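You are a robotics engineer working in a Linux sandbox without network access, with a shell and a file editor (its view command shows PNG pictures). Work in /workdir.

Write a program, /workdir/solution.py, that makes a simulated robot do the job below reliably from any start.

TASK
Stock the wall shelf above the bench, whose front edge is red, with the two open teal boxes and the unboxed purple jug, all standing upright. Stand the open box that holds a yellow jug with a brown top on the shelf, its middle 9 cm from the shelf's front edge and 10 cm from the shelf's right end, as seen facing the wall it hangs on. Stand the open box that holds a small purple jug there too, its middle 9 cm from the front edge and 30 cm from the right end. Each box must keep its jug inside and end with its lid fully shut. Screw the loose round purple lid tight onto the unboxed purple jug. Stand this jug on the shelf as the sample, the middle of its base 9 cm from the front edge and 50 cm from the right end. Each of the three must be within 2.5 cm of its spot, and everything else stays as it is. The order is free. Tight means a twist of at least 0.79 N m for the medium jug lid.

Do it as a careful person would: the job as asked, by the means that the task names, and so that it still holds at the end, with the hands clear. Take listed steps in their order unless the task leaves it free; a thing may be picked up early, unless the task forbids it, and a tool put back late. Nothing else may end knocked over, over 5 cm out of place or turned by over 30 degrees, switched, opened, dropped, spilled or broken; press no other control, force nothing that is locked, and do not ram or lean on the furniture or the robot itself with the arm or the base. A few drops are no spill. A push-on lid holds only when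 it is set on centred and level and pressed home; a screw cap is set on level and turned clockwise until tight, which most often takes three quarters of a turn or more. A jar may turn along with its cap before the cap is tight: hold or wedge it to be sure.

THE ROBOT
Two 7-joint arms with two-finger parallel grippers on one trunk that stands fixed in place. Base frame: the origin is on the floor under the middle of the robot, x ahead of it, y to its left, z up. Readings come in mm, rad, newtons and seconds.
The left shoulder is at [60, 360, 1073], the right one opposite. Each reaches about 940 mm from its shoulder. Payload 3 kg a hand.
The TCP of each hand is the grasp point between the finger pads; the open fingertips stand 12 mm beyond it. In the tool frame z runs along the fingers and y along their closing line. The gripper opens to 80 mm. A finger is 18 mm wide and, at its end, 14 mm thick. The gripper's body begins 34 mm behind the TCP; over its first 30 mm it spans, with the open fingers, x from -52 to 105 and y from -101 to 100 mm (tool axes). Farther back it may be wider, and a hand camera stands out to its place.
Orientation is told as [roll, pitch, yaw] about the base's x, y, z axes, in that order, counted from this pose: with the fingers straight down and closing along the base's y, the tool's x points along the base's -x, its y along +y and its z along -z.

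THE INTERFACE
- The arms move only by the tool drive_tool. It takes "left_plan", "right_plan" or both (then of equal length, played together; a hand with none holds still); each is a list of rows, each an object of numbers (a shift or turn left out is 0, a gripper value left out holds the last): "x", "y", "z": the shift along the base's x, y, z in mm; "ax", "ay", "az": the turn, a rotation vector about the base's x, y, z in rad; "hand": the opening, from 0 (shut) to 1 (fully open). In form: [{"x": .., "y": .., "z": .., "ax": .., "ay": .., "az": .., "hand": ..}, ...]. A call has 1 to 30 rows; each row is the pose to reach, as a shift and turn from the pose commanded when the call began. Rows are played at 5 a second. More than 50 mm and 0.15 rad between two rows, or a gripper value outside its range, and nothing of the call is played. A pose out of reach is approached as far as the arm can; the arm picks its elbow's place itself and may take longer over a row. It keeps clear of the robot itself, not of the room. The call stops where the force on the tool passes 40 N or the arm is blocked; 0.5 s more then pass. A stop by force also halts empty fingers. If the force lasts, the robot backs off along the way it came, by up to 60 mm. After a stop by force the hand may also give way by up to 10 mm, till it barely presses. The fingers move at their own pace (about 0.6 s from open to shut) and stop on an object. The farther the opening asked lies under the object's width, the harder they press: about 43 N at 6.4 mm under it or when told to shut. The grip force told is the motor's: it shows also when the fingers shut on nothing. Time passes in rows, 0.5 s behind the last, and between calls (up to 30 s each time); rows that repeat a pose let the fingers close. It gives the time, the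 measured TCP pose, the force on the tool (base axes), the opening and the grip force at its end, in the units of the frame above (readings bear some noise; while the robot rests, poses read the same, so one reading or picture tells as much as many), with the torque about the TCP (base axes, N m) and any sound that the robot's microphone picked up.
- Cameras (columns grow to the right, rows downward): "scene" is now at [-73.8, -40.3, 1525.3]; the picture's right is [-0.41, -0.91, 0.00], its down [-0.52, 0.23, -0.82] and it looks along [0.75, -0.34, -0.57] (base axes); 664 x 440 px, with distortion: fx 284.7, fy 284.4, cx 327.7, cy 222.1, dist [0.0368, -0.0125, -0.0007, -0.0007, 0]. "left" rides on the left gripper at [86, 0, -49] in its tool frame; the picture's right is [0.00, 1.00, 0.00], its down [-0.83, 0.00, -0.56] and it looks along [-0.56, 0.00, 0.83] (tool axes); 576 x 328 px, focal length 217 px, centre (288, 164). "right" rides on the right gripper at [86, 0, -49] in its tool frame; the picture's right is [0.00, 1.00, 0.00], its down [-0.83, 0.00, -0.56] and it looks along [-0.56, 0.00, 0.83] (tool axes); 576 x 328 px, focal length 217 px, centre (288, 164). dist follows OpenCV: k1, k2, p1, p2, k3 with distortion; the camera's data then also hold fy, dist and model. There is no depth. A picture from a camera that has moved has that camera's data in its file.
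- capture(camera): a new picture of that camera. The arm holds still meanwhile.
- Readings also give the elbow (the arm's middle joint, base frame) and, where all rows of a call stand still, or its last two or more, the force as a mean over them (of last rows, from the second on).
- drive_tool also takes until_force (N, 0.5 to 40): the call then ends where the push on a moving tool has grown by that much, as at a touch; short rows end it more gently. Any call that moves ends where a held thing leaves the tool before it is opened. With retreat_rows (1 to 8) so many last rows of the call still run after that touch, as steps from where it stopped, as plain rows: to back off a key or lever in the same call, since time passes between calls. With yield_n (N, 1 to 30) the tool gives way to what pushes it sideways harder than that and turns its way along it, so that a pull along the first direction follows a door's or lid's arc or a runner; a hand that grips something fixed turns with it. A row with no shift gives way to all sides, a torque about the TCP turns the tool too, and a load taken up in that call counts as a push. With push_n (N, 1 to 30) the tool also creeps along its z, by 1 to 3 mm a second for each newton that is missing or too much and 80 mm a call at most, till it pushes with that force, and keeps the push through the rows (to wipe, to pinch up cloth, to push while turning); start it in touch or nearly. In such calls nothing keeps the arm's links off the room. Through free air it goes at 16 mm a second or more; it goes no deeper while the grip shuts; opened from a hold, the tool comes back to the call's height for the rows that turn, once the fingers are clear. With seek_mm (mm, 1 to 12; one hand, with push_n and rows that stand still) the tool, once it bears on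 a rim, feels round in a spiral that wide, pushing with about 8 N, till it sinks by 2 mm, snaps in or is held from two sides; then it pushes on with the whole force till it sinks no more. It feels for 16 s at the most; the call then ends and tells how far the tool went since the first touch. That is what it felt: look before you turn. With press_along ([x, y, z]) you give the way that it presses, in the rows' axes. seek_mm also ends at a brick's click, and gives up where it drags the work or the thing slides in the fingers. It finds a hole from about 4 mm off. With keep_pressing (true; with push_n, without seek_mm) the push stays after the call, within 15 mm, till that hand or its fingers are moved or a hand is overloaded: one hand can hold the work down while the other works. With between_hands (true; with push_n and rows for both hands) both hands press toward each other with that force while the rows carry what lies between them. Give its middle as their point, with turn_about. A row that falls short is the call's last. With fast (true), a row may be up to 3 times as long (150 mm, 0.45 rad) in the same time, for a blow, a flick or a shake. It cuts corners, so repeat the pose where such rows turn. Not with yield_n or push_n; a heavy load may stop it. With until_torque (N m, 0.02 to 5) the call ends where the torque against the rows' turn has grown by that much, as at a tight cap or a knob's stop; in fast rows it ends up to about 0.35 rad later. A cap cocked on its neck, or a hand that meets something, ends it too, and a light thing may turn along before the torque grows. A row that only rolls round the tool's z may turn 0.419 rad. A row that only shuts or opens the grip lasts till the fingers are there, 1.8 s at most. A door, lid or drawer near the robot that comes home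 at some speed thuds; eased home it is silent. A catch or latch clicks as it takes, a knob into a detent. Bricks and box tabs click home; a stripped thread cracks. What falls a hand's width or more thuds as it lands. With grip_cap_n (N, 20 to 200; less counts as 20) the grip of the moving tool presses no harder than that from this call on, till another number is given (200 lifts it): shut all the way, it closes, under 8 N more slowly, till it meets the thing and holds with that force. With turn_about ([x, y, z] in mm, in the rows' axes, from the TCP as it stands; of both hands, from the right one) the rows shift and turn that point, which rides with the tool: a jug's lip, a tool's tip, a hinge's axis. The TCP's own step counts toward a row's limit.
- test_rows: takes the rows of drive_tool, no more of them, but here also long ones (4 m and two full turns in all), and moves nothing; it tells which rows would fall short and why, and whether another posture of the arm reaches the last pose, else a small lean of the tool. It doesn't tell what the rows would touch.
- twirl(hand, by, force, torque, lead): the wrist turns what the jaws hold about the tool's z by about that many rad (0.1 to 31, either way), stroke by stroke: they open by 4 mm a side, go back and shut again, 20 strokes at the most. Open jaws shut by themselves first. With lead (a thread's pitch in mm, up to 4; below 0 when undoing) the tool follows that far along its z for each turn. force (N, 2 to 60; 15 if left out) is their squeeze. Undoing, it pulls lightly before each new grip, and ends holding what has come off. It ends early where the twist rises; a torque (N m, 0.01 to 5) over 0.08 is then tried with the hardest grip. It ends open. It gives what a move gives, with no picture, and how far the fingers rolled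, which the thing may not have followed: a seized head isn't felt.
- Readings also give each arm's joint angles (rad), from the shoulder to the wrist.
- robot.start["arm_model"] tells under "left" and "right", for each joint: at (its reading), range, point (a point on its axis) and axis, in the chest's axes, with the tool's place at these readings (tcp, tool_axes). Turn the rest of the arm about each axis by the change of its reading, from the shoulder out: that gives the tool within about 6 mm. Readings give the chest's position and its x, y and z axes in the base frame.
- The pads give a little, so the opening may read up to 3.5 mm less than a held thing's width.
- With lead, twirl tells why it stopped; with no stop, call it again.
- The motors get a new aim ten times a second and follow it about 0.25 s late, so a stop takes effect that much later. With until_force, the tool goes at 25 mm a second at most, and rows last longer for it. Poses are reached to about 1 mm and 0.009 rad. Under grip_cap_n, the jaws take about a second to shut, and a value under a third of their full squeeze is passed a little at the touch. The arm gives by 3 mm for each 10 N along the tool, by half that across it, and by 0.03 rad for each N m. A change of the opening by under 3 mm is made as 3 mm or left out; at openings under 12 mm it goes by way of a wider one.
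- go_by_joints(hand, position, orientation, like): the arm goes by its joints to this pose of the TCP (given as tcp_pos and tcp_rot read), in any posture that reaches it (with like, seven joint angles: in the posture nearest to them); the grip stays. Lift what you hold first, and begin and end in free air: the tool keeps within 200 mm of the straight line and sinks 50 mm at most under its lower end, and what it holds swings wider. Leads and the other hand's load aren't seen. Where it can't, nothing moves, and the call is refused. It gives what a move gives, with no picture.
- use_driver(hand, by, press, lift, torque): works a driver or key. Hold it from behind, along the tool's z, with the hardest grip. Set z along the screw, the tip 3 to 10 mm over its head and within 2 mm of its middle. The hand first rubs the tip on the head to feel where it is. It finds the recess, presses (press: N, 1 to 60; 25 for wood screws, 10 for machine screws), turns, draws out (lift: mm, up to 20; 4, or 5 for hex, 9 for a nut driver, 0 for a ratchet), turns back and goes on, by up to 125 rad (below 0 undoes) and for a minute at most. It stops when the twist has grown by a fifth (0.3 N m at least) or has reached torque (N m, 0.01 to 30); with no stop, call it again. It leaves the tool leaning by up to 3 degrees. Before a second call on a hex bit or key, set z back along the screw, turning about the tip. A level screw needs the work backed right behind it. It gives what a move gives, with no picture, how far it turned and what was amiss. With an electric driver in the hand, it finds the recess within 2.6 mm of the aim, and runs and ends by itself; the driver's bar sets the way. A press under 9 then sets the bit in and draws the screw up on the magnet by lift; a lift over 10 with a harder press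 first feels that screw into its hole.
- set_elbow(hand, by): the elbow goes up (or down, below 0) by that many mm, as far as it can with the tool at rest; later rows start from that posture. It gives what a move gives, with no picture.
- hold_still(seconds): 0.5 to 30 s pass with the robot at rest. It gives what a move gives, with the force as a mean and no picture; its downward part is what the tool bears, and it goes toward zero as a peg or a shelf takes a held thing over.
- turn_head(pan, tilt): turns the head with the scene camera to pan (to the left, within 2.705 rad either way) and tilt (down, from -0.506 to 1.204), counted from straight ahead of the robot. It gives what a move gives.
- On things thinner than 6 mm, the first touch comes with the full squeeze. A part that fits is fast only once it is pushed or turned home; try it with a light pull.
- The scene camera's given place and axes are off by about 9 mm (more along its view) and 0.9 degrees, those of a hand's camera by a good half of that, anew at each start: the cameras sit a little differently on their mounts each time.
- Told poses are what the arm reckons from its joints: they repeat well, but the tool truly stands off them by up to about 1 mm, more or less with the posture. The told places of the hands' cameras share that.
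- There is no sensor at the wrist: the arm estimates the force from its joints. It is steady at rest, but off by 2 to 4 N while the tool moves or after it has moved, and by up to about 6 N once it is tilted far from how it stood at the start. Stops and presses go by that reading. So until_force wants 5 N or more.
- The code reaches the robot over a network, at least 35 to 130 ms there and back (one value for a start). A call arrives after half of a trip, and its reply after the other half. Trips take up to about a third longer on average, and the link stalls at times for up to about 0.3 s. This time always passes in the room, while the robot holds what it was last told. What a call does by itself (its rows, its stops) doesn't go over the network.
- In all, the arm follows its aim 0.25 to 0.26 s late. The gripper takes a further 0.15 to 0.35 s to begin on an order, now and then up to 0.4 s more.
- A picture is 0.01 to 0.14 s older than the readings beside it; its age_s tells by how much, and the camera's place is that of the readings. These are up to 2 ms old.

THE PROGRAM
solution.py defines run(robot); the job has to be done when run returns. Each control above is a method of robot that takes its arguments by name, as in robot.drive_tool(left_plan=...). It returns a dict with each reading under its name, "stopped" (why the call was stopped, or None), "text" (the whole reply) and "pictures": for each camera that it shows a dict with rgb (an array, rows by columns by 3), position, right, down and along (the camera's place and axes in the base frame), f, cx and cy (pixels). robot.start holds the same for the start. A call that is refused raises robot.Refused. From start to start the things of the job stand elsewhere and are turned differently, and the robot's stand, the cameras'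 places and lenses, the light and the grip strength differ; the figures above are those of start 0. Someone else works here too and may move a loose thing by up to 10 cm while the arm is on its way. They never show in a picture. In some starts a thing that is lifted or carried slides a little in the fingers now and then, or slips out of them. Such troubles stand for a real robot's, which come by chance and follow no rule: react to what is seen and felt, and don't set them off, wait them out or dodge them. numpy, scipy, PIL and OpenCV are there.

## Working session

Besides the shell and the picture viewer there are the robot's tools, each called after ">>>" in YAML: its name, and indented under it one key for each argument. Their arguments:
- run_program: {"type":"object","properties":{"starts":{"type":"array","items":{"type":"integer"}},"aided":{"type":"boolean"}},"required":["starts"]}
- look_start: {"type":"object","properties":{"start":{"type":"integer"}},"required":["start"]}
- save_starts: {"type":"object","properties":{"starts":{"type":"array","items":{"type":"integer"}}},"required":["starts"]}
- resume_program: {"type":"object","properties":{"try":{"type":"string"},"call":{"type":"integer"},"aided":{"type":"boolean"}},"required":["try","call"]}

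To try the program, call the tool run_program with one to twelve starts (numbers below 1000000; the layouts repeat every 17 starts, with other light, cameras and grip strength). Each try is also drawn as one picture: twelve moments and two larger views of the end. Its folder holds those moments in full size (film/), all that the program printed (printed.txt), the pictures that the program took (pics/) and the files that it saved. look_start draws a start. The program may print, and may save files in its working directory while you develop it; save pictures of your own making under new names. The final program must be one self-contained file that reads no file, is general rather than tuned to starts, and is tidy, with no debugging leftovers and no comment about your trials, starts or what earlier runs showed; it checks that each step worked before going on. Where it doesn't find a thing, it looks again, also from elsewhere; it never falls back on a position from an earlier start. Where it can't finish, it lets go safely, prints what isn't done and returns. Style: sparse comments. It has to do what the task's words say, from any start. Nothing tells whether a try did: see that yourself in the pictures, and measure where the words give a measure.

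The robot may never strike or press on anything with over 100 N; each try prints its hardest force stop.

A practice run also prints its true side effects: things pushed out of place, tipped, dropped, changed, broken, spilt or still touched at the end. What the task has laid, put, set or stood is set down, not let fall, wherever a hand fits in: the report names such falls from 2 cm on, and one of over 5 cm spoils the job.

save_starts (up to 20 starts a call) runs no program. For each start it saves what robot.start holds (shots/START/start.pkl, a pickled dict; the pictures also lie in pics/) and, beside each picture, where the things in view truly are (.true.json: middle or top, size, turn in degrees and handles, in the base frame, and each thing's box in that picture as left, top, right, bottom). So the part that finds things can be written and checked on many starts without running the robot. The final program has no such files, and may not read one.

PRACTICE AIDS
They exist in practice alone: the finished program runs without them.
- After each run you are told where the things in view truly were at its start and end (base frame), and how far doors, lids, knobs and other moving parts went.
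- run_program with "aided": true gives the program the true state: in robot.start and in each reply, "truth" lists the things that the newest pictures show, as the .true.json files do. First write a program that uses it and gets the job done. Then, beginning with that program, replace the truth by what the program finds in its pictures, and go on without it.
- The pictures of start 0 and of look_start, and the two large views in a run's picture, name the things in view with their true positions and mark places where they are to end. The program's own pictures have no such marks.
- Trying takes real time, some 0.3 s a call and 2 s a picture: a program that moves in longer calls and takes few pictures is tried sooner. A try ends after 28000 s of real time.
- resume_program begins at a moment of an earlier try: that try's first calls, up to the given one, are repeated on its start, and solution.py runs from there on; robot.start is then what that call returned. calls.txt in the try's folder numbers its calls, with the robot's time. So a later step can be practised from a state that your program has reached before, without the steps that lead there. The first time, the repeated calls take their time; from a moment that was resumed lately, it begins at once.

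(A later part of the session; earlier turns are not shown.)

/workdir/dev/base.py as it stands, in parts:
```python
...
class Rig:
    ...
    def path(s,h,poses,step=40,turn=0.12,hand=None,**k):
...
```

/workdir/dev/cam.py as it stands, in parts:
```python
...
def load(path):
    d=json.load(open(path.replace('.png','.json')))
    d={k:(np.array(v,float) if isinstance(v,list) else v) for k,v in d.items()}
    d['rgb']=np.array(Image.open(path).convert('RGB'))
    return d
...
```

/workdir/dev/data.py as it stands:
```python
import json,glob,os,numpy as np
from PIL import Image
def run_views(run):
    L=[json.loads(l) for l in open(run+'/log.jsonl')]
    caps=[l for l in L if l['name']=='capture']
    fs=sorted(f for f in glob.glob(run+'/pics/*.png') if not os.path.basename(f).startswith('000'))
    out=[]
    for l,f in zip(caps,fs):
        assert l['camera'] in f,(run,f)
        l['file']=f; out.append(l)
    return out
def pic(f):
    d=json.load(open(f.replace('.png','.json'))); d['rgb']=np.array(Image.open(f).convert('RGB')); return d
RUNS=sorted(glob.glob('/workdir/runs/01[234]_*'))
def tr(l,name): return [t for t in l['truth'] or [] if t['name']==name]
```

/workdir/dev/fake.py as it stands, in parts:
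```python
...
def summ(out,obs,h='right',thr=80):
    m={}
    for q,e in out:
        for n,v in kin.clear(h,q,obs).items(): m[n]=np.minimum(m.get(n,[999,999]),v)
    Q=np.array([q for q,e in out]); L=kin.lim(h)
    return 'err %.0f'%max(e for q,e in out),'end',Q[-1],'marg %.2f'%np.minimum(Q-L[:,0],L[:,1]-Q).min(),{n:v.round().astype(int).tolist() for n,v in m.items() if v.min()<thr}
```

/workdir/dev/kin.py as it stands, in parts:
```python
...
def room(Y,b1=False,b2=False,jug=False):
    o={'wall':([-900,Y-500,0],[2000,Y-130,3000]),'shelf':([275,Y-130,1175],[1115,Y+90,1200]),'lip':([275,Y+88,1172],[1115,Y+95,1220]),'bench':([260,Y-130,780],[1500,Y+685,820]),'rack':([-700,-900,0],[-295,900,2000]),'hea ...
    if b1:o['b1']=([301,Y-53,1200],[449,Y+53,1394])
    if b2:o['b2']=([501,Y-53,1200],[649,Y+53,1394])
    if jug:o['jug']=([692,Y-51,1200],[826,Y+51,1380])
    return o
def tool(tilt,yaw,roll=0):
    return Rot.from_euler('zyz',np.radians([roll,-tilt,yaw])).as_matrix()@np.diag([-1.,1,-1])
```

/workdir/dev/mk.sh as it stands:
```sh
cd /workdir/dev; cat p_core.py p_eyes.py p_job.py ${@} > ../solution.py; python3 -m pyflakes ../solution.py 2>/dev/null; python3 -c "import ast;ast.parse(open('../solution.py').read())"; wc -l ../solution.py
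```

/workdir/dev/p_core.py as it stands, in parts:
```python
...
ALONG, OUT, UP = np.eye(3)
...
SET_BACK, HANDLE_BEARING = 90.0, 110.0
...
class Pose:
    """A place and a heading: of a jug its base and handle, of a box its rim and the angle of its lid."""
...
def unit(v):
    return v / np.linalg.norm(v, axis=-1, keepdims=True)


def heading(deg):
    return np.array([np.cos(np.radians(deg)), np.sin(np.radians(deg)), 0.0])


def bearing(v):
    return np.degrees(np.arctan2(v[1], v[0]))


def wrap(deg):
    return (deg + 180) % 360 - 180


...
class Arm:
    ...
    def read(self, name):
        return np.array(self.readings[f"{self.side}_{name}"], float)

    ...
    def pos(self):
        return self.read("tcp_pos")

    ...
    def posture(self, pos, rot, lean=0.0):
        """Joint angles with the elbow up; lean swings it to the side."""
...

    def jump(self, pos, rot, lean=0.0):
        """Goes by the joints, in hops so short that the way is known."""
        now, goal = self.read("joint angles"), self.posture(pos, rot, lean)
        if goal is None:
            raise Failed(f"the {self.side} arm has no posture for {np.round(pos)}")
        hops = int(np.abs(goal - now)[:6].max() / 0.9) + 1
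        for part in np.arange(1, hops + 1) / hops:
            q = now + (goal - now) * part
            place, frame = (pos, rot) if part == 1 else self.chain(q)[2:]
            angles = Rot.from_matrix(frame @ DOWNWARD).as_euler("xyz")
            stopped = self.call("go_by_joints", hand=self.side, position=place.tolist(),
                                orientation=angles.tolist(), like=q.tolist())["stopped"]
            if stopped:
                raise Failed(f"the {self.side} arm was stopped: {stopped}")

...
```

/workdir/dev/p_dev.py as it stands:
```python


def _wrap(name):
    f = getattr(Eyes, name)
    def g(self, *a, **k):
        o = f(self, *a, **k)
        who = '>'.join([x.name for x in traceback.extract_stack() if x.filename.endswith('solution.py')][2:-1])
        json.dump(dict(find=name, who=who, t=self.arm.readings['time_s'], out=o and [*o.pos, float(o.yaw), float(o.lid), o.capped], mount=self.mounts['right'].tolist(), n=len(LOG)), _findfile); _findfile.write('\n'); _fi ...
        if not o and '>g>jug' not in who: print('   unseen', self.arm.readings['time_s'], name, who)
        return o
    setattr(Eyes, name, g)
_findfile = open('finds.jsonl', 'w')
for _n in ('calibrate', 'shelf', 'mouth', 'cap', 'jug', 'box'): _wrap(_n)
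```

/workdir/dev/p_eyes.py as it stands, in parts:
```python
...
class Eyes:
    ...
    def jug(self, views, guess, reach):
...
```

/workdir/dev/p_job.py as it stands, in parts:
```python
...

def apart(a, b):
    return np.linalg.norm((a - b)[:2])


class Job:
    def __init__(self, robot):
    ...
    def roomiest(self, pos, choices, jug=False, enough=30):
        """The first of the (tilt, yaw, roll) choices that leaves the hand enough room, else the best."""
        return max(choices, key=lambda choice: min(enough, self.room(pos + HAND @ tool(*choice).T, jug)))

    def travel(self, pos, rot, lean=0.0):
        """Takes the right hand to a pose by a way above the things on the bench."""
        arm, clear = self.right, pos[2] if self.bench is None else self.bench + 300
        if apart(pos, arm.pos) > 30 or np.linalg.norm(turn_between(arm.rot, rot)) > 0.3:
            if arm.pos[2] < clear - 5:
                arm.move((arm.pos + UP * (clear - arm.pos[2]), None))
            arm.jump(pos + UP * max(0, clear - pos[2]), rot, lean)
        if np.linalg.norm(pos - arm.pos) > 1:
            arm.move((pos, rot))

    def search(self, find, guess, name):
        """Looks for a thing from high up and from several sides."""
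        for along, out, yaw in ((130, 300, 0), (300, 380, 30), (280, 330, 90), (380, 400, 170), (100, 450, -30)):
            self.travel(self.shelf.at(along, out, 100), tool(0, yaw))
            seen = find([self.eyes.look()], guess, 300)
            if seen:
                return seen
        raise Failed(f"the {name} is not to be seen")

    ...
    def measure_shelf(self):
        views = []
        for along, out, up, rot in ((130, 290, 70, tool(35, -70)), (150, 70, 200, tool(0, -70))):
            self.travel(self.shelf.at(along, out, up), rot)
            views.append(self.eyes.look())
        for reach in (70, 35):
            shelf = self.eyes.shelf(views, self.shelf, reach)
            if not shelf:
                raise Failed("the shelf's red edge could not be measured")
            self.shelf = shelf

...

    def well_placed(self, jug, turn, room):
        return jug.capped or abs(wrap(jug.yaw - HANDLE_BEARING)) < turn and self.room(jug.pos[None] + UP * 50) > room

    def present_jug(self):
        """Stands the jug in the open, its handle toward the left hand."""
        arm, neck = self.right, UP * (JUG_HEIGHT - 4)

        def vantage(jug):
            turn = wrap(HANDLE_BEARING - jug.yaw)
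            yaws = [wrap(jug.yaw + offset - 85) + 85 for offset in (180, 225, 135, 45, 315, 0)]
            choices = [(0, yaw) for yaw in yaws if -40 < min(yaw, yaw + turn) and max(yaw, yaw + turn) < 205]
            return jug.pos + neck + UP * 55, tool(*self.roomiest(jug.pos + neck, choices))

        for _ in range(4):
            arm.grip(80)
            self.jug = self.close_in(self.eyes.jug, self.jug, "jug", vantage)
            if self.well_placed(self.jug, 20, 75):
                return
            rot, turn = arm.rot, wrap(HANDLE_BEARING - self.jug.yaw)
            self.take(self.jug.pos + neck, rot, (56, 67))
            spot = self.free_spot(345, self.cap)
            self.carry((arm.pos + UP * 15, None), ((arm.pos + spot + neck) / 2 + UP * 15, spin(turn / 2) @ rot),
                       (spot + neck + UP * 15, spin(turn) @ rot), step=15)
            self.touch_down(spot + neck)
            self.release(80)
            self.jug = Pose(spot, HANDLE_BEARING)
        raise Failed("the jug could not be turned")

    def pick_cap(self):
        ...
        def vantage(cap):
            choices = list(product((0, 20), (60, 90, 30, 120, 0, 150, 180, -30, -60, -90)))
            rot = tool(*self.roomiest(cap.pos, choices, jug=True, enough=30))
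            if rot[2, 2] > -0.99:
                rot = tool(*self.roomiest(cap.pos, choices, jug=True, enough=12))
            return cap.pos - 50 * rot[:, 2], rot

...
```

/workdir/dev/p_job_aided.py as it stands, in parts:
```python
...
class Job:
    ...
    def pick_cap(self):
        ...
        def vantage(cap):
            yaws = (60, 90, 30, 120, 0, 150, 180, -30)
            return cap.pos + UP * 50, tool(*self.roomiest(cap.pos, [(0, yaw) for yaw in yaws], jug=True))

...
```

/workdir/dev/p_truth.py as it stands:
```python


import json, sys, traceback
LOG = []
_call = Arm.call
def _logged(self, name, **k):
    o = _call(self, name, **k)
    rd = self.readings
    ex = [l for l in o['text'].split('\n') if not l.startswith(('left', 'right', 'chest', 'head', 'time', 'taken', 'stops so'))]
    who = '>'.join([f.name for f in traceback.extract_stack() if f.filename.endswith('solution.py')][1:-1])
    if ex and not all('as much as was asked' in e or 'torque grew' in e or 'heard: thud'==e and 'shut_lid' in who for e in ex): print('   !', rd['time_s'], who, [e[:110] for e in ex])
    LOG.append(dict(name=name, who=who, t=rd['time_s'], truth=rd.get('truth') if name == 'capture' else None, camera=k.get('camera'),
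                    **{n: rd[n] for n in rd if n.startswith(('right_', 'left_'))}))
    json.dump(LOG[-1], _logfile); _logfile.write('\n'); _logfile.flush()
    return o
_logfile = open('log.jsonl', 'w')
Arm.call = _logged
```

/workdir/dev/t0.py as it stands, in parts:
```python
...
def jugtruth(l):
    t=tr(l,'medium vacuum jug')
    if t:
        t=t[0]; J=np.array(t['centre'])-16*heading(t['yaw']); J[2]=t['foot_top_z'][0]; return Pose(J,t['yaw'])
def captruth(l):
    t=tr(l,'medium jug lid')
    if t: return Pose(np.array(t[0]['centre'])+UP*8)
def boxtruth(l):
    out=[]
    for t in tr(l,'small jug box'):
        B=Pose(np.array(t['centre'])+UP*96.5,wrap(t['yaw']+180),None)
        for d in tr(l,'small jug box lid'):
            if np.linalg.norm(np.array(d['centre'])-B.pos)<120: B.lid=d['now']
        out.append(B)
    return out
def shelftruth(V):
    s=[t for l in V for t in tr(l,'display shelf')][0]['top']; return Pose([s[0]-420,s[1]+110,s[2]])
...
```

```bash
cd /workdir/dev; cat fake.py s6.py clr.py; sed -n 30,70p kin.py
```

```text
import pickle
from p_core import *
import kin
class Fake:
    start=pickle.load(open('/workdir/shots/0/start.pkl','rb'))
F=Fake(); AR=Arm(F,'right',dict(F.start)); AL=Arm(F,'left',dict(F.start))
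np.set_printoptions(precision=2,suppress=True,linewidth=200)
def summ(out,obs,h='right',thr=80):
    m={}
    for q,e in out:
        for n,v in kin.clear(h,q,obs).items(): m[n]=np.minimum(m.get(n,[999,999]),v)
    Q=np.array([q for q,e in out]); L=kin.lim(h)
    return 'err %.0f'%max(e for q,e in out),'end',Q[-1],'marg %.2f'%np.minimum(Q-L[:,0],L[:,1]-Q).min(),{n:v.round().astype(int).tolist() for n,v in m.items() if v.min()<thr}
from fake import *
from kin import follow,room,chain
def sh(out,obs):
    s=summ(out,obs,thr=60); s[4].pop('trunk',0); 
    return s[0],s[3],s[4]
for X,bx,tilt,leans in ((375,420,5,(-0.9,-1.2)),(575,680,11.5,(0,-.3))):
  for Y in (-535,-685):
   for lean in leans:
    by=Y+335; B=Pose([X,Y+4,1393]); G=tool(78,-28,-90); S=np.array([X+8,Y+55,1373.]); T=tool(tilt,0)
    obs=room(Y,jug=True,b2=X<400); 
    q=AR.posture(np.array([bx-20,by+10,1203.]),tool(0,0),lean)
    if q is None: print(X,Y,lean,None); continue
    out=follow('right',q,[([bx+8,by+51,1100],T),([bx+8,by+51,993],T),([bx+8,by+51,1300],T),([X+8,Y+310,1420],T),(S+UP*48,T),(S+UP*12,T),(S+[0,-69,12],T),(S,T),(S+[0,12,45],T),(S+[0,120,60],T)])
    obs2=room(Y,jug=True,b2=True,b1=X<400); obs2['lid']=([X-74,Y-70,1393],[X+74,Y-45,1500])
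    o2=follow('right',out[-1][0],[(B.at(-60,130,125),tool(45,-20,-45)),(B.at(-135,20,95),G)])
    o3=follow('right',o2[-1][0],[(B.at(-100,-88,63),G),(B.at(-73,-88,63),G),(B.at(-66,-15,62),G),(B.at(-66,19,15),G),(B.at(-66,19,45),G),(B.at(-120,50,90),G)])
    o4=follow('right',o3[-1][0],[(B.at(-60,130,125),tool(45,-20,-45)),(B.at(0,240,60),tool(10,0))])
    obs3=dict(obs2); obs3.pop('lid')
    print(X,Y,lean,'carry',*sh(out,obs),'\n   turn',*sh(o2,obs2),'\n   close',*sh(o3,room(Y)),'away',*sh(o4,obs3))
import json,sys,numpy as np
sys.path.insert(0,'/workdir/dev')
import kin
best={}
for d in sys.argv[1:]:
    L=[json.loads(l) for l in open(d+'/log.jsonl')]
    Y=[t['top'][1]+20 for e in L if e['truth'] for t in e['truth'] if t['name']=='display shelf'][0]
    obs=kin.room(Y); obs.pop('trunk')
    for h in ('right','left'):
        prev=None
        for e in L:
            q=np.array(e[h+'_joint angles'])
            if prev is not None and np.abs(q-prev).max()>0.02:
                for s in ((.25,.5,.75,1) if e['name']=='go_by_joints' else (1,)):
                    for n,v in kin.clear(h,prev+(q-prev)*s,obs).items():
                        k=(h,n,e['who'].split('>')[0]+'>'+e['who'].split('>')[1])
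                        if v[0]<best.get(k,(70,))[0]: best[k]=(round(v[0]),d[5:],e['t'],e['who'][-30:])
                m=np.minimum(q-kin.lim(h)[:,0],kin.lim(h)[:,1]-q); k=(h,'joint%d'%(m.argmin()+1),e['who'].split('>')[0])
                if m.min()<best.get(k,(0.14,))[0]: best[k]=(round(m.min(),2),d[5:],e['t'],e['who'][-30:])
            prev=q
for k in sorted(best): print(*k,*best[k])
    for g,G in poses:
        g=np.array(g,float); rv=Rot.from_matrix(G@R.T).as_rotvec()
        n=int(max(1,np.linalg.norm(g-p)/30,np.linalg.norm(rv)/.1))
        for i in range(1,n+1):
            q,e=track(h,q,p+(g-p)*i/n,Rot.from_rotvec(rv*i/n).as_matrix()@R); out.append((q,e))
        p,R=g,G
    return out
def grid(x,y,z,d=12):
    g=[np.linspace(a,b,max(2,int((b-a)/d)+2)) for a,b in (x,y,z)]
    G=np.stack(np.meshgrid(*g,indexing='ij'),-1).reshape(-1,3)
    on=np.zeros(len(G),bool)
    for k,(a,b) in enumerate((x,y,z)): on|=(G[:,k]==a)|(G[:,k]==b)
    return G[on]
HAND=np.vstack([grid((-24,24),(-101,101),(-60,-34)),grid((-32,32),(-101,101),(-110,-60)),grid((-52,-24),(-18,18),(-90,-50)),grid((70,106),(-20,20),(-75,-36)),grid((30,80),(-10,10),(-100,-65))])
def spheres(h,q):
    P,A,t,T=chain(h,q); S=[]
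    def cap(a,b,r,n=4):
        for s in np.linspace(0,1,n): S.append([*(a+(b-a)*s),r])
    cap(P[1]-A[1]*65,P[1]+A[1]*65,65); cap(P[1],P[2],62,7); cap(P[3]-A[3]*58,P[3]+A[3]*58,60)
    f=P[4]-A[4]*384*np.sign(A[4]@(P[4]-P[3])); cap(f,f+(P[4]-f)*.45,62,5)
    side=-A[5] if h=='right' else A[5]
    side=A[5]*np.sign(1)
    cap(f+(P[4]-f)*.5+side*50,P[4]+side*85,45,5); cap(P[4]+side*30,P[4]-side*5,55,2)
    cap(P[6]-T[:,2]*140,P[6]-T[:,2]*30,48,5)
    return np.array(S),HAND@T.T+t
def boxd(pts,lo,hi):
    d=np.maximum(np.array(lo)-pts,pts-np.array(hi))
    return np.linalg.norm(np.maximum(d,0),axis=1)+np.minimum(d.max(1),0)
def clear(h,q,obs):
    S,H=spheres(h,q); r={}
    for n,(lo,hi) in obs.items():
        r[n]=(min((boxd(S[:,:3],lo,hi)-S[:,3])),boxd(H,lo,hi).min())
    return r
def room(Y,b1=False,b2=False,jug=False):
    o={'wall':([-900,Y-500,0],[2000,Y-130,3000]),'shelf':([275,Y-130,1175],[1115,Y+90,1200]),'lip':([275,Y+88,1172],[1115,Y+95,1220]),'bench':([260,Y-130,780],[1500,Y+685,820]),'rack':([-700,-900,0],[-295,900,2000]),'head':([-230,-130,1490],[-65,90,1620]),'post':([-205,-25,700],[-155,25,1500]),'trunk':([-250,-330,0],[130,330,960])}
    if b1:o['b1']=([301,Y-53,1200],[449,Y+53,1394])
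    if b2:o['b2']=([501,Y-53,1200],[649,Y+53,1394])
    if jug:o['jug']=([692,Y-51,1200],[826,Y+51,1380])
    return o
def tool(tilt,yaw,roll=0):
    return Rot.from_euler('zyz',np.radians([roll,-tilt,yaw])).as_matrix()@np.diag([-1.,1,-1])
```

```bash
cd /workdir/dev; cat > s7.py <<'E'
from fake import *
from kin import room
def chk(pos,rot,Y,prev=None,lean=0):
    q=AR.posture(pos,rot,lean)
    if q is None: return None,'NONE'
    obs=room(Y); obs.pop('trunk'); by=Y+335; obs['boxes']=([346,by-130,820],[754,by+53,1100])
    qs=[q] if prev is None else [prev+(q-prev)*s for s in np.linspace(0,1,6)]
    s=summ([(x,0) for x in qs],obs,thr=45)
    return q,'%s%s'%(s[3][5:],{k:min(v) for k,v in s[4].items()} or '')
for name,(a,o,u),t in [('search',p,(0,y)) for *p,y in ((130,300,100,0),(300,380,100,30),(280,330,100,90),(380,400,100,170),(100,450,100,-30))]+[('shelf',p,t) for p,t in (((130,290,70),(35,-70)),((220,260,70),(30,-60)),((200,260,60),(15,-70)),((240,270,60),(25,-75)),((150,70,200),(0,-70)),((190,70,200),(0,-70)))]:
    print(name,(a,o,u),t,[chk(np.array([275+a+d,Y+90+o+d,1200+u+d]),tool(*t),Y)[1] for Y in (-535,-685) for d in (-30,30)])
for Y in (-535,-685):
  for jx in (430,600,720):
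    for dy in (110,290):
        out=[];q=AR.posture(np.array([405,Y+390,1300.]),tool(0,0))
        for tilt,yaw,roll,aside,h in ((0, 10, 0, 80, 160), (0, 10, 0, 0, 85), (0, 100, 0, -110, 260),(0, 190, 0, -80, 135), (0, 190, 0, 0, 85), (30, 0, 180, 0, 140)):
            rot=tool(tilt,yaw,roll); p=np.array([jx,Y+335+dy,995.])-rot@[0,aside,h]; p[2]=max(p[2],1120)
            q2,s=chk(p,rot,Y,q); out.append(s); q=q if q2 is None else q2
        print(Y,jx,dy,out)
E
python3 s7.py | sed 's/np.int64//g'; python3 - <<'E'
import sys; sys.path.insert(0,'/workdir/dev')
import json,glob,numpy as np
for s in range(17):
    T=json.load(open(glob.glob('/workdir/shots/%d/pics/*scene.true.json'%s)[0])); T=T if isinstance(T,list) else T.get('things',T)
    g=lambda n:[t for t in T if t['name']==n]
    b=g('small jug box'); j=g('medium vacuum jug'); c=g('medium jug lid')
    print(s,b and b[0]['centre'][1],j and (j[0]['centre'][:2],j[0]['yaw']),c and c[0]['centre'][:2],end=' | ')
E
```

```text
search (130, 300, 100) (0, 0) ['0.92', '1.33', '0.82', '1.17']
search (300, 380, 100) (0, 30) ['1.45', '0.53', '1.28', '1.11']
search (280, 330, 100) (0, 90) ['1.33', '0.98', '1.19', '1.27']
search (380, 400, 100) (0, 170) ['1.05', 'NONE', '0.92', 'NONE']
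search (100, 450, 100) (0, -30) ['0.69', '0.70', '0.86', '0.94']
shelf (130, 290, 70) (35, -70) ['NONE', 'NONE', '0.44', '0.38']
shelf (220, 260, 70) (30, -60) ['0.41', '0.42', '0.71', '0.68']
shelf (200, 260, 60) (15, -70) ['0.36', '0.33', '0.73', '0.62']
shelf (240, 270, 60) (25, -75) ['0.21', '0.23', '0.51', '0.46']
shelf (150, 70, 200) (0, -70) ['0.99', '0.82', '1.29', '1.12']
shelf (190, 70, 200) (0, -70) ['0.97', '0.82', '1.30', '1.09']
-535 430 110 ['0.76', '0.76', '0.76', '0.70', '0.70', "0.35{'boxes': 44}"]
-535 430 290 ['1.08', '1.08', '1.19', '1.03', '1.03', '0.82']
-535 600 110 ['1.11', '1.27', '1.23', '0.66', '0.66', "0.68{'boxes': 37}"]
-535 600 290 ['1.11', '1.15', '1.15', '0.92', '0.92', '1.03']
-535 720 110 ['1.05', '1.05', '1.07', '0.61', '0.61', "0.72{'boxes': 37}"]
-535 720 290 ['NONE', 'NONE', 'NONE', 'NONE', 'NONE', '1.11']
-685 430 110 ['0.65', '0.57', '0.57', '0.44', '0.44', 'NONE']
-685 430 290 ['0.80', '0.80', '0.82', '0.74', '0.74', '0.42']
-685 600 110 ['0.99', '1.08', '1.06', '0.41', '0.41', "0.46{'boxes': 37}"]
-685 600 290 ['0.99', '1.32', '1.29', '0.71', '0.71', '0.74']
-685 720 110 ['0.99', '1.22', '1.34', '0.39', '0.39', "0.51{'boxes': 37}"]
-685 720 290 ['0.98', '0.98', '0.98', '0.65', '0.65', '0.76']
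0 -200.0 ([612.0, -34.0], -180.0) [] | 1 -200.0 ([588.0, -20.0], -180.0) [] | 2 -250.0 ([617.0, -120.0], -180.0) [] | 3 -300.0 ([611.0, -143.0], -180.0) [] | 4 -350.0 ([622.0, -178.0], -180.0) [] | 5 -250.0 ([626.0, -116.0], -180.0) [] | 6 -300.0 ([649.0, -181.0], -180.0) [] | 7 -200.0 ([653.0, -50.0], -180.0) [] | 8 -250.0 ([602.0, -84.0], -180.0) [] | 9 -300.0 ([600.0, -178.0], -180.0) [] | 10 -300.0 ([598.0, -106.0], -180.0) [] | 11 -350.0 ([640.0, -196.0], -180.0) [] | 12 -200.0 ([646.0, -57.0], -180.0) [] | 13 -350.0 ([615.0, -200.0], -180.0) [] | 14 -300.0 ([587.0, -181.0], -180.0) [] | 15 -300.0 ([609.0, -136.0], -180.0) [] | 16 -200.0 ([635.0, -51.0], -180.0) [] | 
```

```bash
cd /workdir/dev; cat > moves.py <<'E'
from t0 import *
import sys
for r in (sys.argv[1:] or RUNS):
    V=run_views(r); prev=None
    for l in V:
        j=jugtruth(l)
        if not j: continue
        if prev is not None and np.linalg.norm(j.pos-prev.pos)>15 and not ('present' in pw and 'present' in l['who'] and abs(wrap(j.yaw-prev.yaw))>30) and 'shelve' not in l['who']:
            print(r[-11:],l['t'],prev.pos[:2].round(),j.pos[:2].round(),prev.yaw,j.yaw,pw[-30:],'->',l['who'][-30:],np.round(l['right_tcp_pos']-prev.pos))
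        prev,pw=j,l['who']
E
python3 moves.py; python3 - <<'E'
import sys; sys.path.insert(0,'/workdir/dev')
from fake import *
for z,t in ((1125,0),(1046,0),(991,0),(1255,0),(1125,25),(991,25),(991,40)):
    out=[]
    for yaw in (0,45,110,200):
        r=600
        while AR.posture(np.r_[[60,-360]+r*heading(35)[:2],z],tool(t,35,35-yaw if t else 0) if t else tool(0,yaw)) is not None: r+=10
        out.append(r-10)
    print(z,t,out)
E
```

```text
/013_start6 32.7 [ 665. -181.] [ 717. -145.] -180.0 180.0 survey>look -> _jug>present_jug>close_in>look [  1.   0. 227.]
/013_start6 36.6 [ 717. -145.] [ 743. -128.] 180.0 -179.0 _jug>present_jug>close_in>look -> _jug>present_jug>close_in>look [ -0.   0. 226.]
014_start11 55.2 [ 640. -119.] [ 704. -166.] 110.0 114.0 _jug>present_jug>close_in>look -> cap_jug>pick_cap>close_in>look [-221.  -31.   66.]
/014_start4 37.9 [ 638. -178.] [ 676. -132.] -180.0 179.0 survey>look -> _jug>present_jug>close_in>look [ -0.  -0. 226.]
/014_start4 43.4 [ 676. -132.] [ 688. -118.] 179.0 180.0 _jug>present_jug>close_in>look -> _jug>present_jug>close_in>look [  0.   0. 226.]
1125 0 [750, 750, 750, 750]
1046 0 [780, 780, 780, 780]
991 0 [790, 790, 790, 790]
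1255 0 [690, 690, 690, 690]
1125 25 [850, 850, 850, 850]
991 25 [880, 880, 880, 880]
991 40 [910, 910, 910, 910]
```

```bash
cd /workdir/dev; python3 - <<'E'
s=open('p_core.py').read()
s=s.replace('''    def jump(self, pos, rot, lean=0.0):''','''    def within_reach(self, pos, rot, lean=0.0):
        """The place nearest to pos, on the way to an easy distance from the shoulder, that has a posture."""
        easy = self.shoulder * (1 - UP) + 500 * unit((pos - self.shoulder) * (1 - UP)) + pos * UP
        return next((place for place in np.linspace(pos, easy, 15) if self.posture(place, rot, lean) is not None), pos)

    def jump(self, pos, rot, lean=0.0):''')
s=s.replace('''def wrap(deg):''','''def apart(a, b):
    return np.linalg.norm((a - b)[:2])


def wrap(deg):''')
open('p_core.py','w').write(s)
s=open('p_job.py').read()
s=s.replace('''def apart(a, b):
    return np.linalg.norm((a - b)[:2])


''','')
s=s.replace('''        """Takes the right hand to a pose by a way above the things on the bench."""
        arm, clear = self.right, pos[2] if self.bench is None else self.bench + 300
''','''        """Takes the right hand as near as it can to a pose, by a way above the things on the bench."""
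        arm, clear = self.right, pos[2] if self.bench is None else self.bench + 300
        pos = arm.within_reach(pos, rot, lean)
''')
s=s.replace("arm.jump(pos + UP * max(0, clear - pos[2]), rot, lean)","arm.jump(arm.within_reach(pos + UP * max(0, clear - pos[2]), rot, lean), rot, lean)")
s=s.replace("(130, 290, 70, tool(35, -70)), (150, 70, 200, tool(0, -70))","(220, 260, 70, tool(30, -60)), (150, 70, 200, tool(0, -70))")
s=s.replace("(380, 400, 170)","(340, 380, 170)")
s=s.replace('''        return jug.capped or abs(wrap(jug.yaw - HANDLE_BEARING)) < turn and self.room(jug.pos[None] + UP * 50) > room
''','''        return jug.capped or (abs(wrap(jug.yaw - HANDLE_BEARING)) < turn and not self.far(jug)
                              and self.room(jug.pos[None] + UP * 50) > room)
''')
s=s.replace('''    def well_placed(self''','''    def far(self, thing):
        return apart(thing.pos, self.right.shoulder) > 740

    def well_placed(self''')
s=s.replace('''            return jug.pos + neck + UP * 55, tool(*self.roomiest(jug.pos + neck, choices))
''','''            if self.far(jug):
                choices = [(18, bearing(jug.pos - arm.shoulder) + offset) for offset in (0, 25, -25)]
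            rot = tool(*self.roomiest(jug.pos + neck, choices))
            return jug.pos + neck - 55 * rot[:, 2], rot
''')
s=s.replace('''            rot, turn = arm.rot, wrap(HANDLE_BEARING - self.jug.yaw)
''','''            rot, turn = arm.rot, wrap(HANDLE_BEARING - self.jug.yaw) * (arm.rot[2, 2] < -0.99)
''')
s=s.replace("self.jug = Pose(spot, HANDLE_BEARING)","self.jug = Pose(spot, self.jug.yaw + turn)")
s=s.replace("jug=True, enough=30))","jug=True))")
open('p_job.py','w').write(s)
E
cat > ev.py <<'E'
"""vision errors of aided runs"""
from t0 import *
import sys,collections
R=collections.defaultdict(list)
np.set_printoptions(linewidth=250,suppress=True)
for r in sys.argv[1:]:
    L=[json.loads(l) for l in open(r+'/log.jsonl')]; F=[json.loads(l) for l in open(r+'/finds.jsonl')]
    V=[l for l in L if l['name']=='capture']
    for f in F:
        if not f['out'] or '>g>jug' in f['who']: continue
        l=[l for l in L[:f['n']] if l['name']=='capture'][-1]; o=np.array(f['out'][:5],float); k=f['find']
        if k in('calibrate','jug','mouth'): T=jugtruth(l)
        elif k=='cap': T=captruth(l)
        elif k=='shelf': T=shelftruth(V)
        else:
            B=boxtruth(l); T=B and min(B,key=lambda b:apart(b.pos,o[:3]))
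        if not T: continue
        e=np.r_[o[:3]-T.pos,wrap(o[3]-T.yaw)*(k!='mouth'),o[4]-(T.lid if T.lid is not None else o[4])]
        key=k+' '+'>'.join(f['who'].split('>')[1:3])+' capped'*f['out'][5]+' shut'*(k=='box' and o[4]<30)
        R[key].append(e)
for k,v in R.items():
    v=np.array(v); print('%-44s n%3d mean'%(k,len(v)),v.mean(0).round(1),'max',abs(v).max(0).round(1))
E
sh mk.sh p_truth.py p_dev.py; python3 ev.py ../runs/015_start5
```

```text
962 ../solution.pyTraceback (most recent call last):
  File "/workdir/dev/ev.py", line 19, in <module>
    key=k+' '+'>'.join(f['who'].split('>')[1:3])+' capped'*f['out'][5]+' shut'*(k=='box' and o[4]<30)
                                                                       ~~~~~~~^^~~~~~~~~~~~~~~~~~~~~~
TypeError: can't multiply sequence by non-int of type 'numpy.bool'
```

>>> run_program:
  starts: [0,1,3,4,6,7,11,12]
  aided: true

```text
start 0: the program ran to its end; ended at 318 s after 190 calls; force stops 0; side effects: none; picture: runs/016_start0/film.png
truly, at the start (base frame, mm): small jug box middle [680.0, -200.0, 916.0], turned 180.0 degrees; display shelf top [695.0, -555.0, 1200.0], turned 90.0 degrees; small jug box lid middle [680.0, -288.0, 1053.0], turned to 133.7 degrees (shut 0.0, open 170.0); small jug box middle [420.0, -200.0, 916.0], turned 180.0 degrees; small jug box lid middle [420.0, -288.0, 1053.0], turned to 133.7 degrees (shut 0.0, open 170.0); medium vacuum jug middle [612.0, -34.0, 907.0], turned -180.0 degrees
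truly, at the end (base frame, mm): small jug box middle [600.0, -526.0, 1296.0], turned 178.0 degrees; display shelf top [695.0, -555.0, 1200.0], turned 90.0 degrees; small jug box lid middle [601.0, -525.0, 1391.0], turned to -0.0 degrees (shut 0.0, open 170.0); small jug box middle [399.0, -527.0, 1296.0], turned 179.0 degrees; small jug box lid middle [400.0, -526.0, 1391.0], turned to -0.0 degrees (shut 0.0, open 170.0); medium vacuum jug middle [799.0, -519.0, 1287.0], turned 91.0 degrees; small jug lid middle [415.0, -527.0, 1348.0], turned 179.0 degrees; small vacuum jug middle [399.0, -527.0, 1278.0], turned 179.0 degrees; small jug lid middle [616.0, -527.0, 1348.0], turned 178.0 degrees; small vacuum jug middle [600.0, -526.0, 1278.0], turned 178.0 degrees
truly, parts that move: small jug box lid turns from 0 (shut) to 170 (open) degrees: 133.7 at the start, 133.7 to 133.7 on the way, 133.7 at the end; small jug box lid turns from 0 (shut) to 170 (open) degrees: 133.7 at the start, 133.7 to 133.7 on the way, 133.7 at the end; shopping basket right handle turns from 90 (shut) to -12 (open) degrees: 90 at the start, 90 to 90 on the way, 90 at the end; small jug box lid turns from 0 (shut) to 170 (open) degrees: 132.2 at the start, 132.2 to 132.2 on the way, 132.2 at the end; small jug box lid turns from 0 (shut) to 170 (open) degrees: 132.2 at the start, 132.2 to 132.2 on the way, 132.2 at the end; small jug box lid turns from 0 (shut) to 170 (open) degrees: 132 at the start, 132 to 132 on the way, 132 at the end; small jug box lid turns from 0 (shut) to 170 (open) degrees: 131.9 at the start, 131.9 to 131.9 on the way, 131.9 at the end; small jug box lid turns from 0 (shut) to 170 (open) degrees: 131.7 at the start, 131.7 to 131.7 on the way, 131.7 at the end
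   ! 103.3 attempt>cap_jug>seat_cap>settle_cap ['the right tool went since the first touch: [-0.1, -2.5, -8.4]', 'stopped in row 3 (right hand): it sank and bears again, or is held from two sides; the commanded pose is now t']
Done.

start 1: the program ran to its end; ended at 341 s after 196 calls; force stops 0; side effects: none; picture: runs/016_start1/film.png
truly, at the start (base frame, mm): small jug box middle [680.0, -200.0, 916.0], turned 180.0 degrees; display shelf top [695.0, -555.0, 1200.0], turned 90.0 degrees; small jug box lid middle [680.0, -288.0, 1053.0], turned to 133.7 degrees (shut 0.0, open 170.0); small jug box middle [420.0, -200.0, 916.0], turned 180.0 degrees; small jug box lid middle [420.0, -288.0, 1053.0], turned to 133.7 degrees (shut 0.0, open 170.0); medium vacuum jug middle [588.0, -20.0, 907.0], turned -180.0 degrees
truly, at the end (base frame, mm): small jug box middle [602.0, -530.0, 1296.0], turned -180.0 degrees; display shelf top [695.0, -555.0, 1200.0], turned 90.0 degrees; small jug box lid middle [602.0, -529.0, 1391.0], turned to -0.0 degrees (shut 0.0, open 170.0); small jug box middle [402.0, -529.0, 1296.0], turned 179.0 degrees; small jug box lid middle [403.0, -528.0, 1391.0], turned to -0.0 degrees (shut 0.0, open 170.0); medium vacuum jug middle [797.0, -518.0, 1287.0], turned 93.0 degrees; small jug lid middle [418.0, -529.0, 1348.0], turned 179.0 degrees; small vacuum jug middle [402.0, -529.0, 1278.0], turned 179.0 degrees; small jug lid middle [618.0, -530.0, 1348.0], turned -180.0 degrees; small vacuum jug middle [602.0, -530.0, 1278.0], turned -180.0 degrees
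truly, parts that move: small jug box lid turns from 0 (shut) to 170 (open) degrees: 133.7 at the start, 132.6 to 133.7 on the way, 132.6 at the end; small jug box lid turns from 0 (shut) to 170 (open) degrees: 133.7 at the start, 133 to 133.7 on the way, 133 at the end; shopping basket right handle turns from 90 (shut) to -12 (open) degrees: 90 at the start, 90 to 90 on the way, 90 at the end; small jug box lid turns from 0 (shut) to 170 (open) degrees: 132.4 at the start, 132.4 to 132.4 on the way, 132.4 at the end; small jug box lid turns from 0 (shut) to 170 (open) degrees: 132.2 at the start, 132.2 to 132.2 on the way, 132.2 at the end; small jug box lid turns from 0 (shut) to 170 (open) degrees: 132.1 at the start, 132.1 to 132.1 on the way, 132.1 at the end; small jug box lid turns from 0 (shut) to 170 (open) degrees: 131.9 at the start, 131.9 to 131.9 on the way, 131.9 at the end; small jug box lid turns from 0 (shut) to 170 (open) degrees: 131.9 at the start, 131.9 to 131.9 on the way, 131.9 at the end
   ! 100.0 attempt>cap_jug>seat_cap>settle_cap ['the right tool went since the first touch: [-0.2, -0.5, -6.1]', 'stopped in row 3 (right hand): it sank and bears again, or is held from two sides; the commanded pose is now t']
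Done.

start 3: the program ran to its end; ended at 329 s after 195 calls; force stops 0; side effects: none; picture: runs/016_start3/film.png
truly, at the start (base frame, mm): small jug box middle [680.0, -300.0, 916.0], turned -180.0 degrees; display shelf top [695.0, -655.0, 1200.0], turned 90.0 degrees; small jug box lid middle [680.0, -388.0, 1053.0], turned to 133.7 degrees (shut 0.0, open 170.0); small jug box middle [420.0, -300.0, 916.0], turned -180.0 degrees; small jug box lid middle [420.0, -388.0, 1053.0], turned to 133.7 degrees (shut 0.0, open 170.0); medium vacuum jug middle [611.0, -143.0, 907.0], turned -180.0 degrees
truly, at the end (base frame, mm): small jug box middle [581.0, -626.0, 1296.0], turned 180.0 degrees; small jug box lid middle [581.0, -625.0, 1391.0], turned to -0.0 degrees (shut 0.0, open 170.0); small jug box middle [378.0, -625.0, 1296.0], turned 178.0 degrees; small jug box lid middle [378.0, -624.0, 1391.0], turned to -0.0 degrees (shut 0.0, open 170.0); medium vacuum jug middle [776.0, -614.0, 1287.0], turned 92.0 degrees; small jug lid middle [394.0, -626.0, 1348.0], turned 178.0 degrees; small vacuum jug middle [377.0, -625.0, 1278.0], turned 178.0 degrees; small jug lid middle [597.0, -626.0, 1348.0], turned 180.0 degrees; small vacuum jug middle [581.0, -626.0, 1278.0], turned 180.0 degrees
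truly, parts that move: small jug box lid turns from 0 (shut) to 170 (open) degrees: 133.7 at the start, 133.7 to 133.7 on the way, 133.7 at the end; small jug box lid turns from 0 (shut) to 170 (open) degrees: 133.7 at the start, 133.7 to 133.7 on the way, 133.7 at the end; shopping basket right handle turns from 90 (shut) to -12 (open) degrees: 90 at the start, 90 to 90 on the way, 90 at the end; small jug box lid turns from 0 (shut) to 170 (open) degrees: 132.4 at the start, 132.4 to 132.4 on the way, 132.4 at the end; small jug box lid turns from 0 (shut) to 170 (open) degrees: 132.2 at the start, 132.2 to 132.2 on the way, 132.2 at the end; small jug box lid turns from 0 (shut) to 170 (open) degrees: 132.1 at the start, 132.1 to 132.1 on the way, 132.1 at the end; small jug box lid turns from 0 (shut) to 170 (open) degrees: 132 at the start, 132 to 132 on the way, 132 at the end; small jug box lid turns from 0 (shut) to 170 (open) degrees: 131.8 at the start, 131.8 to 131.8 on the way, 131.8 at the end
   ! 108.1 attempt>cap_jug>seat_cap>settle_cap ['the right tool went since the first touch: [-2.0, -2.1, -8.2]', 'stopped in row 3 (right hand): it sank and bears again, or is held from two sides; the commanded pose is now t']
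Done.

start 4: the program ran to its end; ended at 336 s after 207 calls; force stops 0; side effects: none; picture: runs/016_start4/film.png
truly, at the start (base frame, mm): small jug box middle [680.0, -350.0, 916.0], turned 180.0 degrees; display shelf top [695.0, -705.0, 1200.0], turned 90.0 degrees; small jug box lid middle [680.0, -438.0, 1053.0], turned to 133.7 degrees (shut 0.0, open 170.0); small jug box middle [420.0, -350.0, 916.0], turned 180.0 degrees; small jug box lid middle [420.0, -438.0, 1053.0], turned to 133.7 degrees (shut 0.0, open 170.0); medium vacuum jug middle [622.0, -178.0, 907.0], turned -180.0 degrees
truly, at the end (base frame, mm): small jug box middle [578.0, -678.0, 1296.0], turned 178.0 degrees; small jug box lid middle [578.0, -677.0, 1391.0], turned to -0.0 degrees (shut 0.0, open 170.0); small jug box middle [380.0, -679.0, 1296.0], turned 179.0 degrees; small jug box lid middle [380.0, -678.0, 1391.0], turned to -0.0 degrees (shut 0.0, open 170.0); medium vacuum jug middle [775.0, -669.0, 1287.0], turned 92.0 degrees; small jug lid middle [396.0, -679.0, 1348.0], turned 179.0 degrees; small vacuum jug middle [380.0, -679.0, 1278.0], turned 179.0 degrees; small jug lid middle [594.0, -679.0, 1348.0], turned 178.0 degrees; small vacuum jug middle [578.0, -679.0, 1278.0], turned 178.0 degrees
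truly, parts that move: small jug box lid turns from 0 (shut) to 170 (open) degrees: 133.7 at the start, 132.4 to 133.7 on the way, 132.4 at the end; small jug box lid turns from 0 (shut) to 170 (open) degrees: 133.7 at the start, 132.9 to 133.7 on the way, 132.9 at the end; shopping basket right handle turns from 90 (shut) to -12 (open) degrees: 90 at the start, 90 to 90 on the way, 90 at the end; small jug box lid turns from 0 (shut) to 170 (open) degrees: 132.3 at the start, 132.3 to 132.3 on the way, 132.3 at the end; small jug box lid turns from 0 (shut) to 170 (open) degrees: 132.1 at the start, 132.1 to 132.1 on the way, 132.1 at the end; small jug box lid turns from 0 (shut) to 170 (open) degrees: 132 at the start, 132 to 132 on the way, 132 at the end; small jug box lid turns from 0 (shut) to 170 (open) degrees: 131.9 at the start, 131.9 to 131.9 on the way, 131.9 at the end; small jug box lid turns from 0 (shut) to 170 (open) degrees: 131.8 at the start, 131.8 to 131.8 on the way, 131.8 at the end
   ! 55.0 attempt>cap_jug>present_jug>carry>drive ['stopped in row 6 (right hand): the held thing left the tool; the commanded pose is now the measured one']
screwing the lid on: it slipped out of the fingers
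   ! 118.8 attempt>cap_jug>seat_cap>settle_cap ['the right tool went since the first touch: [-2.7, -1.0, -8.2]', 'stopped in row 3 (right hand): it sank and bears again, or is held from two sides; the commanded pose is now t']
Done.

start 6: the program ran to its end; ended at 324 s after 194 calls; force stops 0; side effects: none; picture: runs/016_start6/film.png
truly, at the start (base frame, mm): small jug box middle [680.0, -300.0, 916.0], turned -180.0 degrees; display shelf top [695.0, -655.0, 1200.0], turned 90.0 degrees; small jug box lid middle [680.0, -388.0, 1053.0], turned to 133.7 degrees (shut 0.0, open 170.0); small jug box middle [420.0, -300.0, 916.0], turned -180.0 degrees; small jug box lid middle [420.0, -388.0, 1053.0], turned to 133.7 degrees (shut 0.0, open 170.0); medium vacuum jug middle [649.0, -181.0, 907.0], turned -180.0 degrees
truly, at the end (base frame, mm): small jug box middle [580.0, -629.0, 1296.0], turned 180.0 degrees; display shelf top [695.0, -655.0, 1200.0], turned 90.0 degrees; small jug box lid middle [580.0, -628.0, 1391.0], turned to -0.0 degrees (shut 0.0, open 170.0); small jug box middle [379.0, -630.0, 1296.0], turned 180.0 degrees; small jug box lid middle [379.0, -628.0, 1391.0], turned to -0.0 degrees (shut 0.0, open 170.0); medium vacuum jug middle [774.0, -618.0, 1287.0], turned 95.0 degrees; small jug lid middle [394.0, -629.0, 1348.0], turned 180.0 degrees; small vacuum jug middle [378.0, -629.0, 1278.0], turned 180.0 degrees; small jug lid middle [595.0, -629.0, 1348.0], turned 180.0 degrees; small vacuum jug middle [579.0, -629.0, 1278.0], turned 180.0 degrees
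truly, parts that move: small jug box lid turns from 0 (shut) to 170 (open) degrees: 133.7 at the start, 133.7 to 133.7 on the way, 133.7 at the end; small jug box lid turns from 0 (shut) to 170 (open) degrees: 133.7 at the start, 132.2 to 133.7 on the way, 132.2 at the end; shopping basket right handle turns from 90 (shut) to -12 (open) degrees: 90 at the start, 90 to 90 on the way, 90 at the end; small jug box lid turns from 0 (shut) to 170 (open) degrees: 132 at the start, 132 to 132 on the way, 132 at the end; small jug box lid turns from 0 (shut) to 170 (open) degrees: 132 at the start, 132 to 132 on the way, 132 at the end; small jug box lid turns from 0 (shut) to 170 (open) degrees: 131.8 at the start, 131.8 to 131.8 on the way, 131.8 at the end; small jug box lid turns from 0 (shut) to 170 (open) degrees: 131.7 at the start, 131.7 to 131.7 on the way, 131.7 at the end; small jug box lid turns from 0 (shut) to 170 (open) degrees: 131.5 at the start, 131.5 to 131.5 on the way, 131.5 at the end
Done.

start 7: the program ran to its end; ended at 333 s after 206 calls; force stops 0; side effects: none; picture: runs/016_start7/film.png
truly, at the start (base frame, mm): small jug box middle [680.0, -200.0, 916.0], turned 180.0 degrees; display shelf top [695.0, -555.0, 1200.0], turned 90.0 degrees; small jug box lid middle [680.0, -288.0, 1053.0], turned to 133.7 degrees (shut 0.0, open 170.0); small jug box middle [420.0, -200.0, 916.0], turned 180.0 degrees; small jug box lid middle [420.0, -288.0, 1053.0], turned to 133.7 degrees (shut 0.0, open 170.0); medium vacuum jug middle [653.0, -50.0, 907.0], turned -180.0 degrees
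truly, at the end (base frame, mm): small jug box middle [580.0, -528.0, 1296.0], turned 179.0 degrees; display shelf top [695.0, -555.0, 1200.0], turned 90.0 degrees; small jug box lid middle [580.0, -527.0, 1391.0], turned to -0.0 degrees (shut 0.0, open 170.0); small jug box middle [376.0, -529.0, 1296.0], turned 179.0 degrees; small jug box lid middle [376.0, -528.0, 1391.0], turned to -0.0 degrees (shut 0.0, open 170.0); medium vacuum jug middle [775.0, -518.0, 1287.0], turned 94.0 degrees; small jug lid middle [391.0, -528.0, 1348.0], turned 171.0 degrees; small vacuum jug middle [375.0, -526.0, 1278.0], turned 171.0 degrees; small jug lid middle [595.0, -529.0, 1348.0], turned 179.0 degrees; small vacuum jug middle [579.0, -528.0, 1278.0], turned 179.0 degrees
truly, parts that move: small jug box lid turns from 0 (shut) to 170 (open) degrees: 133.7 at the start, 132.2 to 133.7 on the way, 132.2 at the end; small jug box lid turns from 0 (shut) to 170 (open) degrees: 133.7 at the start, 133.7 to 133.7 on the way, 133.7 at the end; shopping basket right handle turns from 90 (shut) to -12 (open) degrees: 90 at the start, 90 to 90 on the way, 90 at the end; small jug box lid turns from 0 (shut) to 170 (open) degrees: 132 at the start, 132 to 132 on the way, 132 at the end; small jug box lid turns from 0 (shut) to 170 (open) degrees: 131.8 at the start, 131.8 to 131.8 on the way, 131.8 at the end; small jug box lid turns from 0 (shut) to 170 (open) degrees: 131.7 at the start, 131.7 to 131.7 on the way, 131.7 at the end; small jug box lid turns from 0 (shut) to 170 (open) degrees: 131.6 at the start, 131.6 to 131.6 on the way, 131.6 at the end; small jug box lid turns from 0 (shut) to 170 (open) degrees: 131.5 at the start, 131.5 to 131.5 on the way, 131.5 at the end
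   ! 101.6 attempt>cap_jug>seat_cap>settle_cap ['the right tool went since the first touch: [-1.9, -1.0, -8.4]', 'stopped in row 3 (right hand): it sank and bears again, or is held from two sides; the commanded pose is now t']
   ! 269.4 attempt>shelve_box>carry>drive ['stopped in row 5 (right hand): the held thing left the tool; the commanded pose is now the measured one']
shelving the yellow jug's box: it slipped out of the fingers
Done.

start 11: the program ran to its end; ended at 364 s after 218 calls; force stops 0; side effects: none; picture: runs/016_start11/film.png
truly, at the start (base frame, mm): small jug box middle [680.0, -350.0, 916.0], turned 180.0 degrees; display shelf top [695.0, -705.0, 1200.0], turned 90.0 degrees; small jug box lid middle [680.0, -438.0, 1053.0], turned to 133.7 degrees (shut 0.0, open 170.0); small jug box middle [420.0, -350.0, 916.0], turned 180.0 degrees; small jug box lid middle [420.0, -438.0, 1053.0], turned to 133.7 degrees (shut 0.0, open 170.0); medium vacuum jug middle [640.0, -196.0, 907.0], turned -180.0 degrees
truly, at the end (base frame, mm): small jug box middle [598.0, -680.0, 1296.0], turned 179.0 degrees; small jug box lid middle [598.0, -679.0, 1391.0], turned to -0.0 degrees (shut 0.0, open 170.0); small jug box middle [400.0, -679.0, 1296.0], turned 180.0 degrees; small jug box lid middle [400.0, -677.0, 1391.0], turned to -0.0 degrees (shut 0.0, open 170.0); medium vacuum jug middle [797.0, -670.0, 1287.0], turned 96.0 degrees; small jug lid middle [415.0, -679.0, 1348.0], turned 180.0 degrees; small vacuum jug middle [399.0, -679.0, 1278.0], turned 180.0 degrees; small jug lid middle [614.0, -680.0, 1348.0], turned 179.0 degrees; small vacuum jug middle [597.0, -680.0, 1278.0], turned 179.0 degrees
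truly, parts that move: small jug box lid turns from 0 (shut) to 170 (open) degrees: 133.7 at the start, 133 to 133.7 on the way, 133 at the end; small jug box lid turns from 0 (shut) to 170 (open) degrees: 133.7 at the start, 133.3 to 133.7 on the way, 133.3 at the end; shopping basket right handle turns from 90 (shut) to -12 (open) degrees: 90 at the start, 90 to 90 on the way, 90 at the end; small jug box lid turns from 0 (shut) to 170 (open) degrees: 132.9 at the start, 132.9 to 132.9 on the way, 132.9 at the end; small jug box lid turns from 0 (shut) to 170 (open) degrees: 132.7 at the start, 132.7 to 132.7 on the way, 132.7 at the end; small jug box lid turns from 0 (shut) to 170 (open) degrees: 132.6 at the start, 132.6 to 132.6 on the way, 132.6 at the end; small jug box lid turns from 0 (shut) to 170 (open) degrees: 132.4 at the start, 132.4 to 132.4 on the way, 132.4 at the end; small jug box lid turns from 0 (shut) to 170 (open) degrees: 132.3 at the start, 132.3 to 132.3 on the way, 132.3 at the end
shelving the purple jug's box: no support was felt
Done.

start 12: the program ran to its end; ended at 318 s after 196 calls; force stops 0; side effects: none; picture: runs/016_start12/film.png
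truly, at the start (base frame, mm): small jug box middle [680.0, -200.0, 916.0], turned -180.0 degrees; display shelf top [695.0, -555.0, 1200.0], turned 90.0 degrees; small jug box lid middle [680.0, -288.0, 1053.0], turned to 133.7 degrees (shut 0.0, open 170.0); small jug box middle [420.0, -200.0, 916.0], turned -180.0 degrees; small jug box lid middle [420.0, -288.0, 1053.0], turned to 133.7 degrees (shut 0.0, open 170.0); medium vacuum jug middle [646.0, -57.0, 907.0], turned -180.0 degrees
truly, at the end (base frame, mm): small jug box middle [577.0, -526.0, 1296.0], turned 177.0 degrees; display shelf top [695.0, -555.0, 1200.0], turned 90.0 degrees; small jug box lid middle [577.0, -524.0, 1391.0], turned to -0.0 degrees (shut 0.0, open 170.0); small jug box middle [378.0, -527.0, 1296.0], turned 177.0 degrees; small jug box lid middle [378.0, -526.0, 1391.0], turned to -0.0 degrees (shut 0.0, open 170.0); medium vacuum jug middle [776.0, -519.0, 1287.0], turned 90.0 degrees; small jug lid middle [394.0, -528.0, 1348.0], turned 177.0 degrees; small vacuum jug middle [377.0, -527.0, 1278.0], turned 177.0 degrees; small jug lid middle [593.0, -527.0, 1348.0], turned 177.0 degrees; small vacuum jug middle [576.0, -526.0, 1278.0], turned 177.0 degrees
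truly, parts that move: small jug box lid turns from 0 (shut) to 170 (open) degrees: 133.7 at the start, 133.7 to 133.7 on the way, 133.7 at the end; small jug box lid turns from 0 (shut) to 170 (open) degrees: 133.7 at the start, 133.7 to 133.7 on the way, 133.7 at the end; shopping basket right handle turns from 90 (shut) to -12 (open) degrees: 90 at the start, 90 to 90 on the way, 90 at the end; small jug box lid turns from 0 (shut) to 170 (open) degrees: 133.3 at the start, 133.3 to 133.3 on the way, 133.3 at the end; small jug box lid turns from 0 (shut) to 170 (open) degrees: 133.2 at the start, 133.2 to 133.2 on the way, 133.2 at the end; small jug box lid turns from 0 (shut) to 170 (open) degrees: 133 at the start, 133 to 133 on the way, 133 at the end; small jug box lid turns from 0 (shut) to 170 (open) degrees: 132.9 at the start, 132.9 to 132.9 on the way, 132.9 at the end; small jug box lid turns from 0 (shut) to 170 (open) degrees: 132.8 at the start, 132.8 to 132.8 on the way, 132.8 at the end
   ! 101.0 attempt>cap_jug>seat_cap>settle_cap ['the right tool went since the first touch: [1.5, -0.3, -8.0]', 'stopped in row 3 (right hand): it sank and bears again, or is held from two sides; the commanded pose is now t']
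Done.
```

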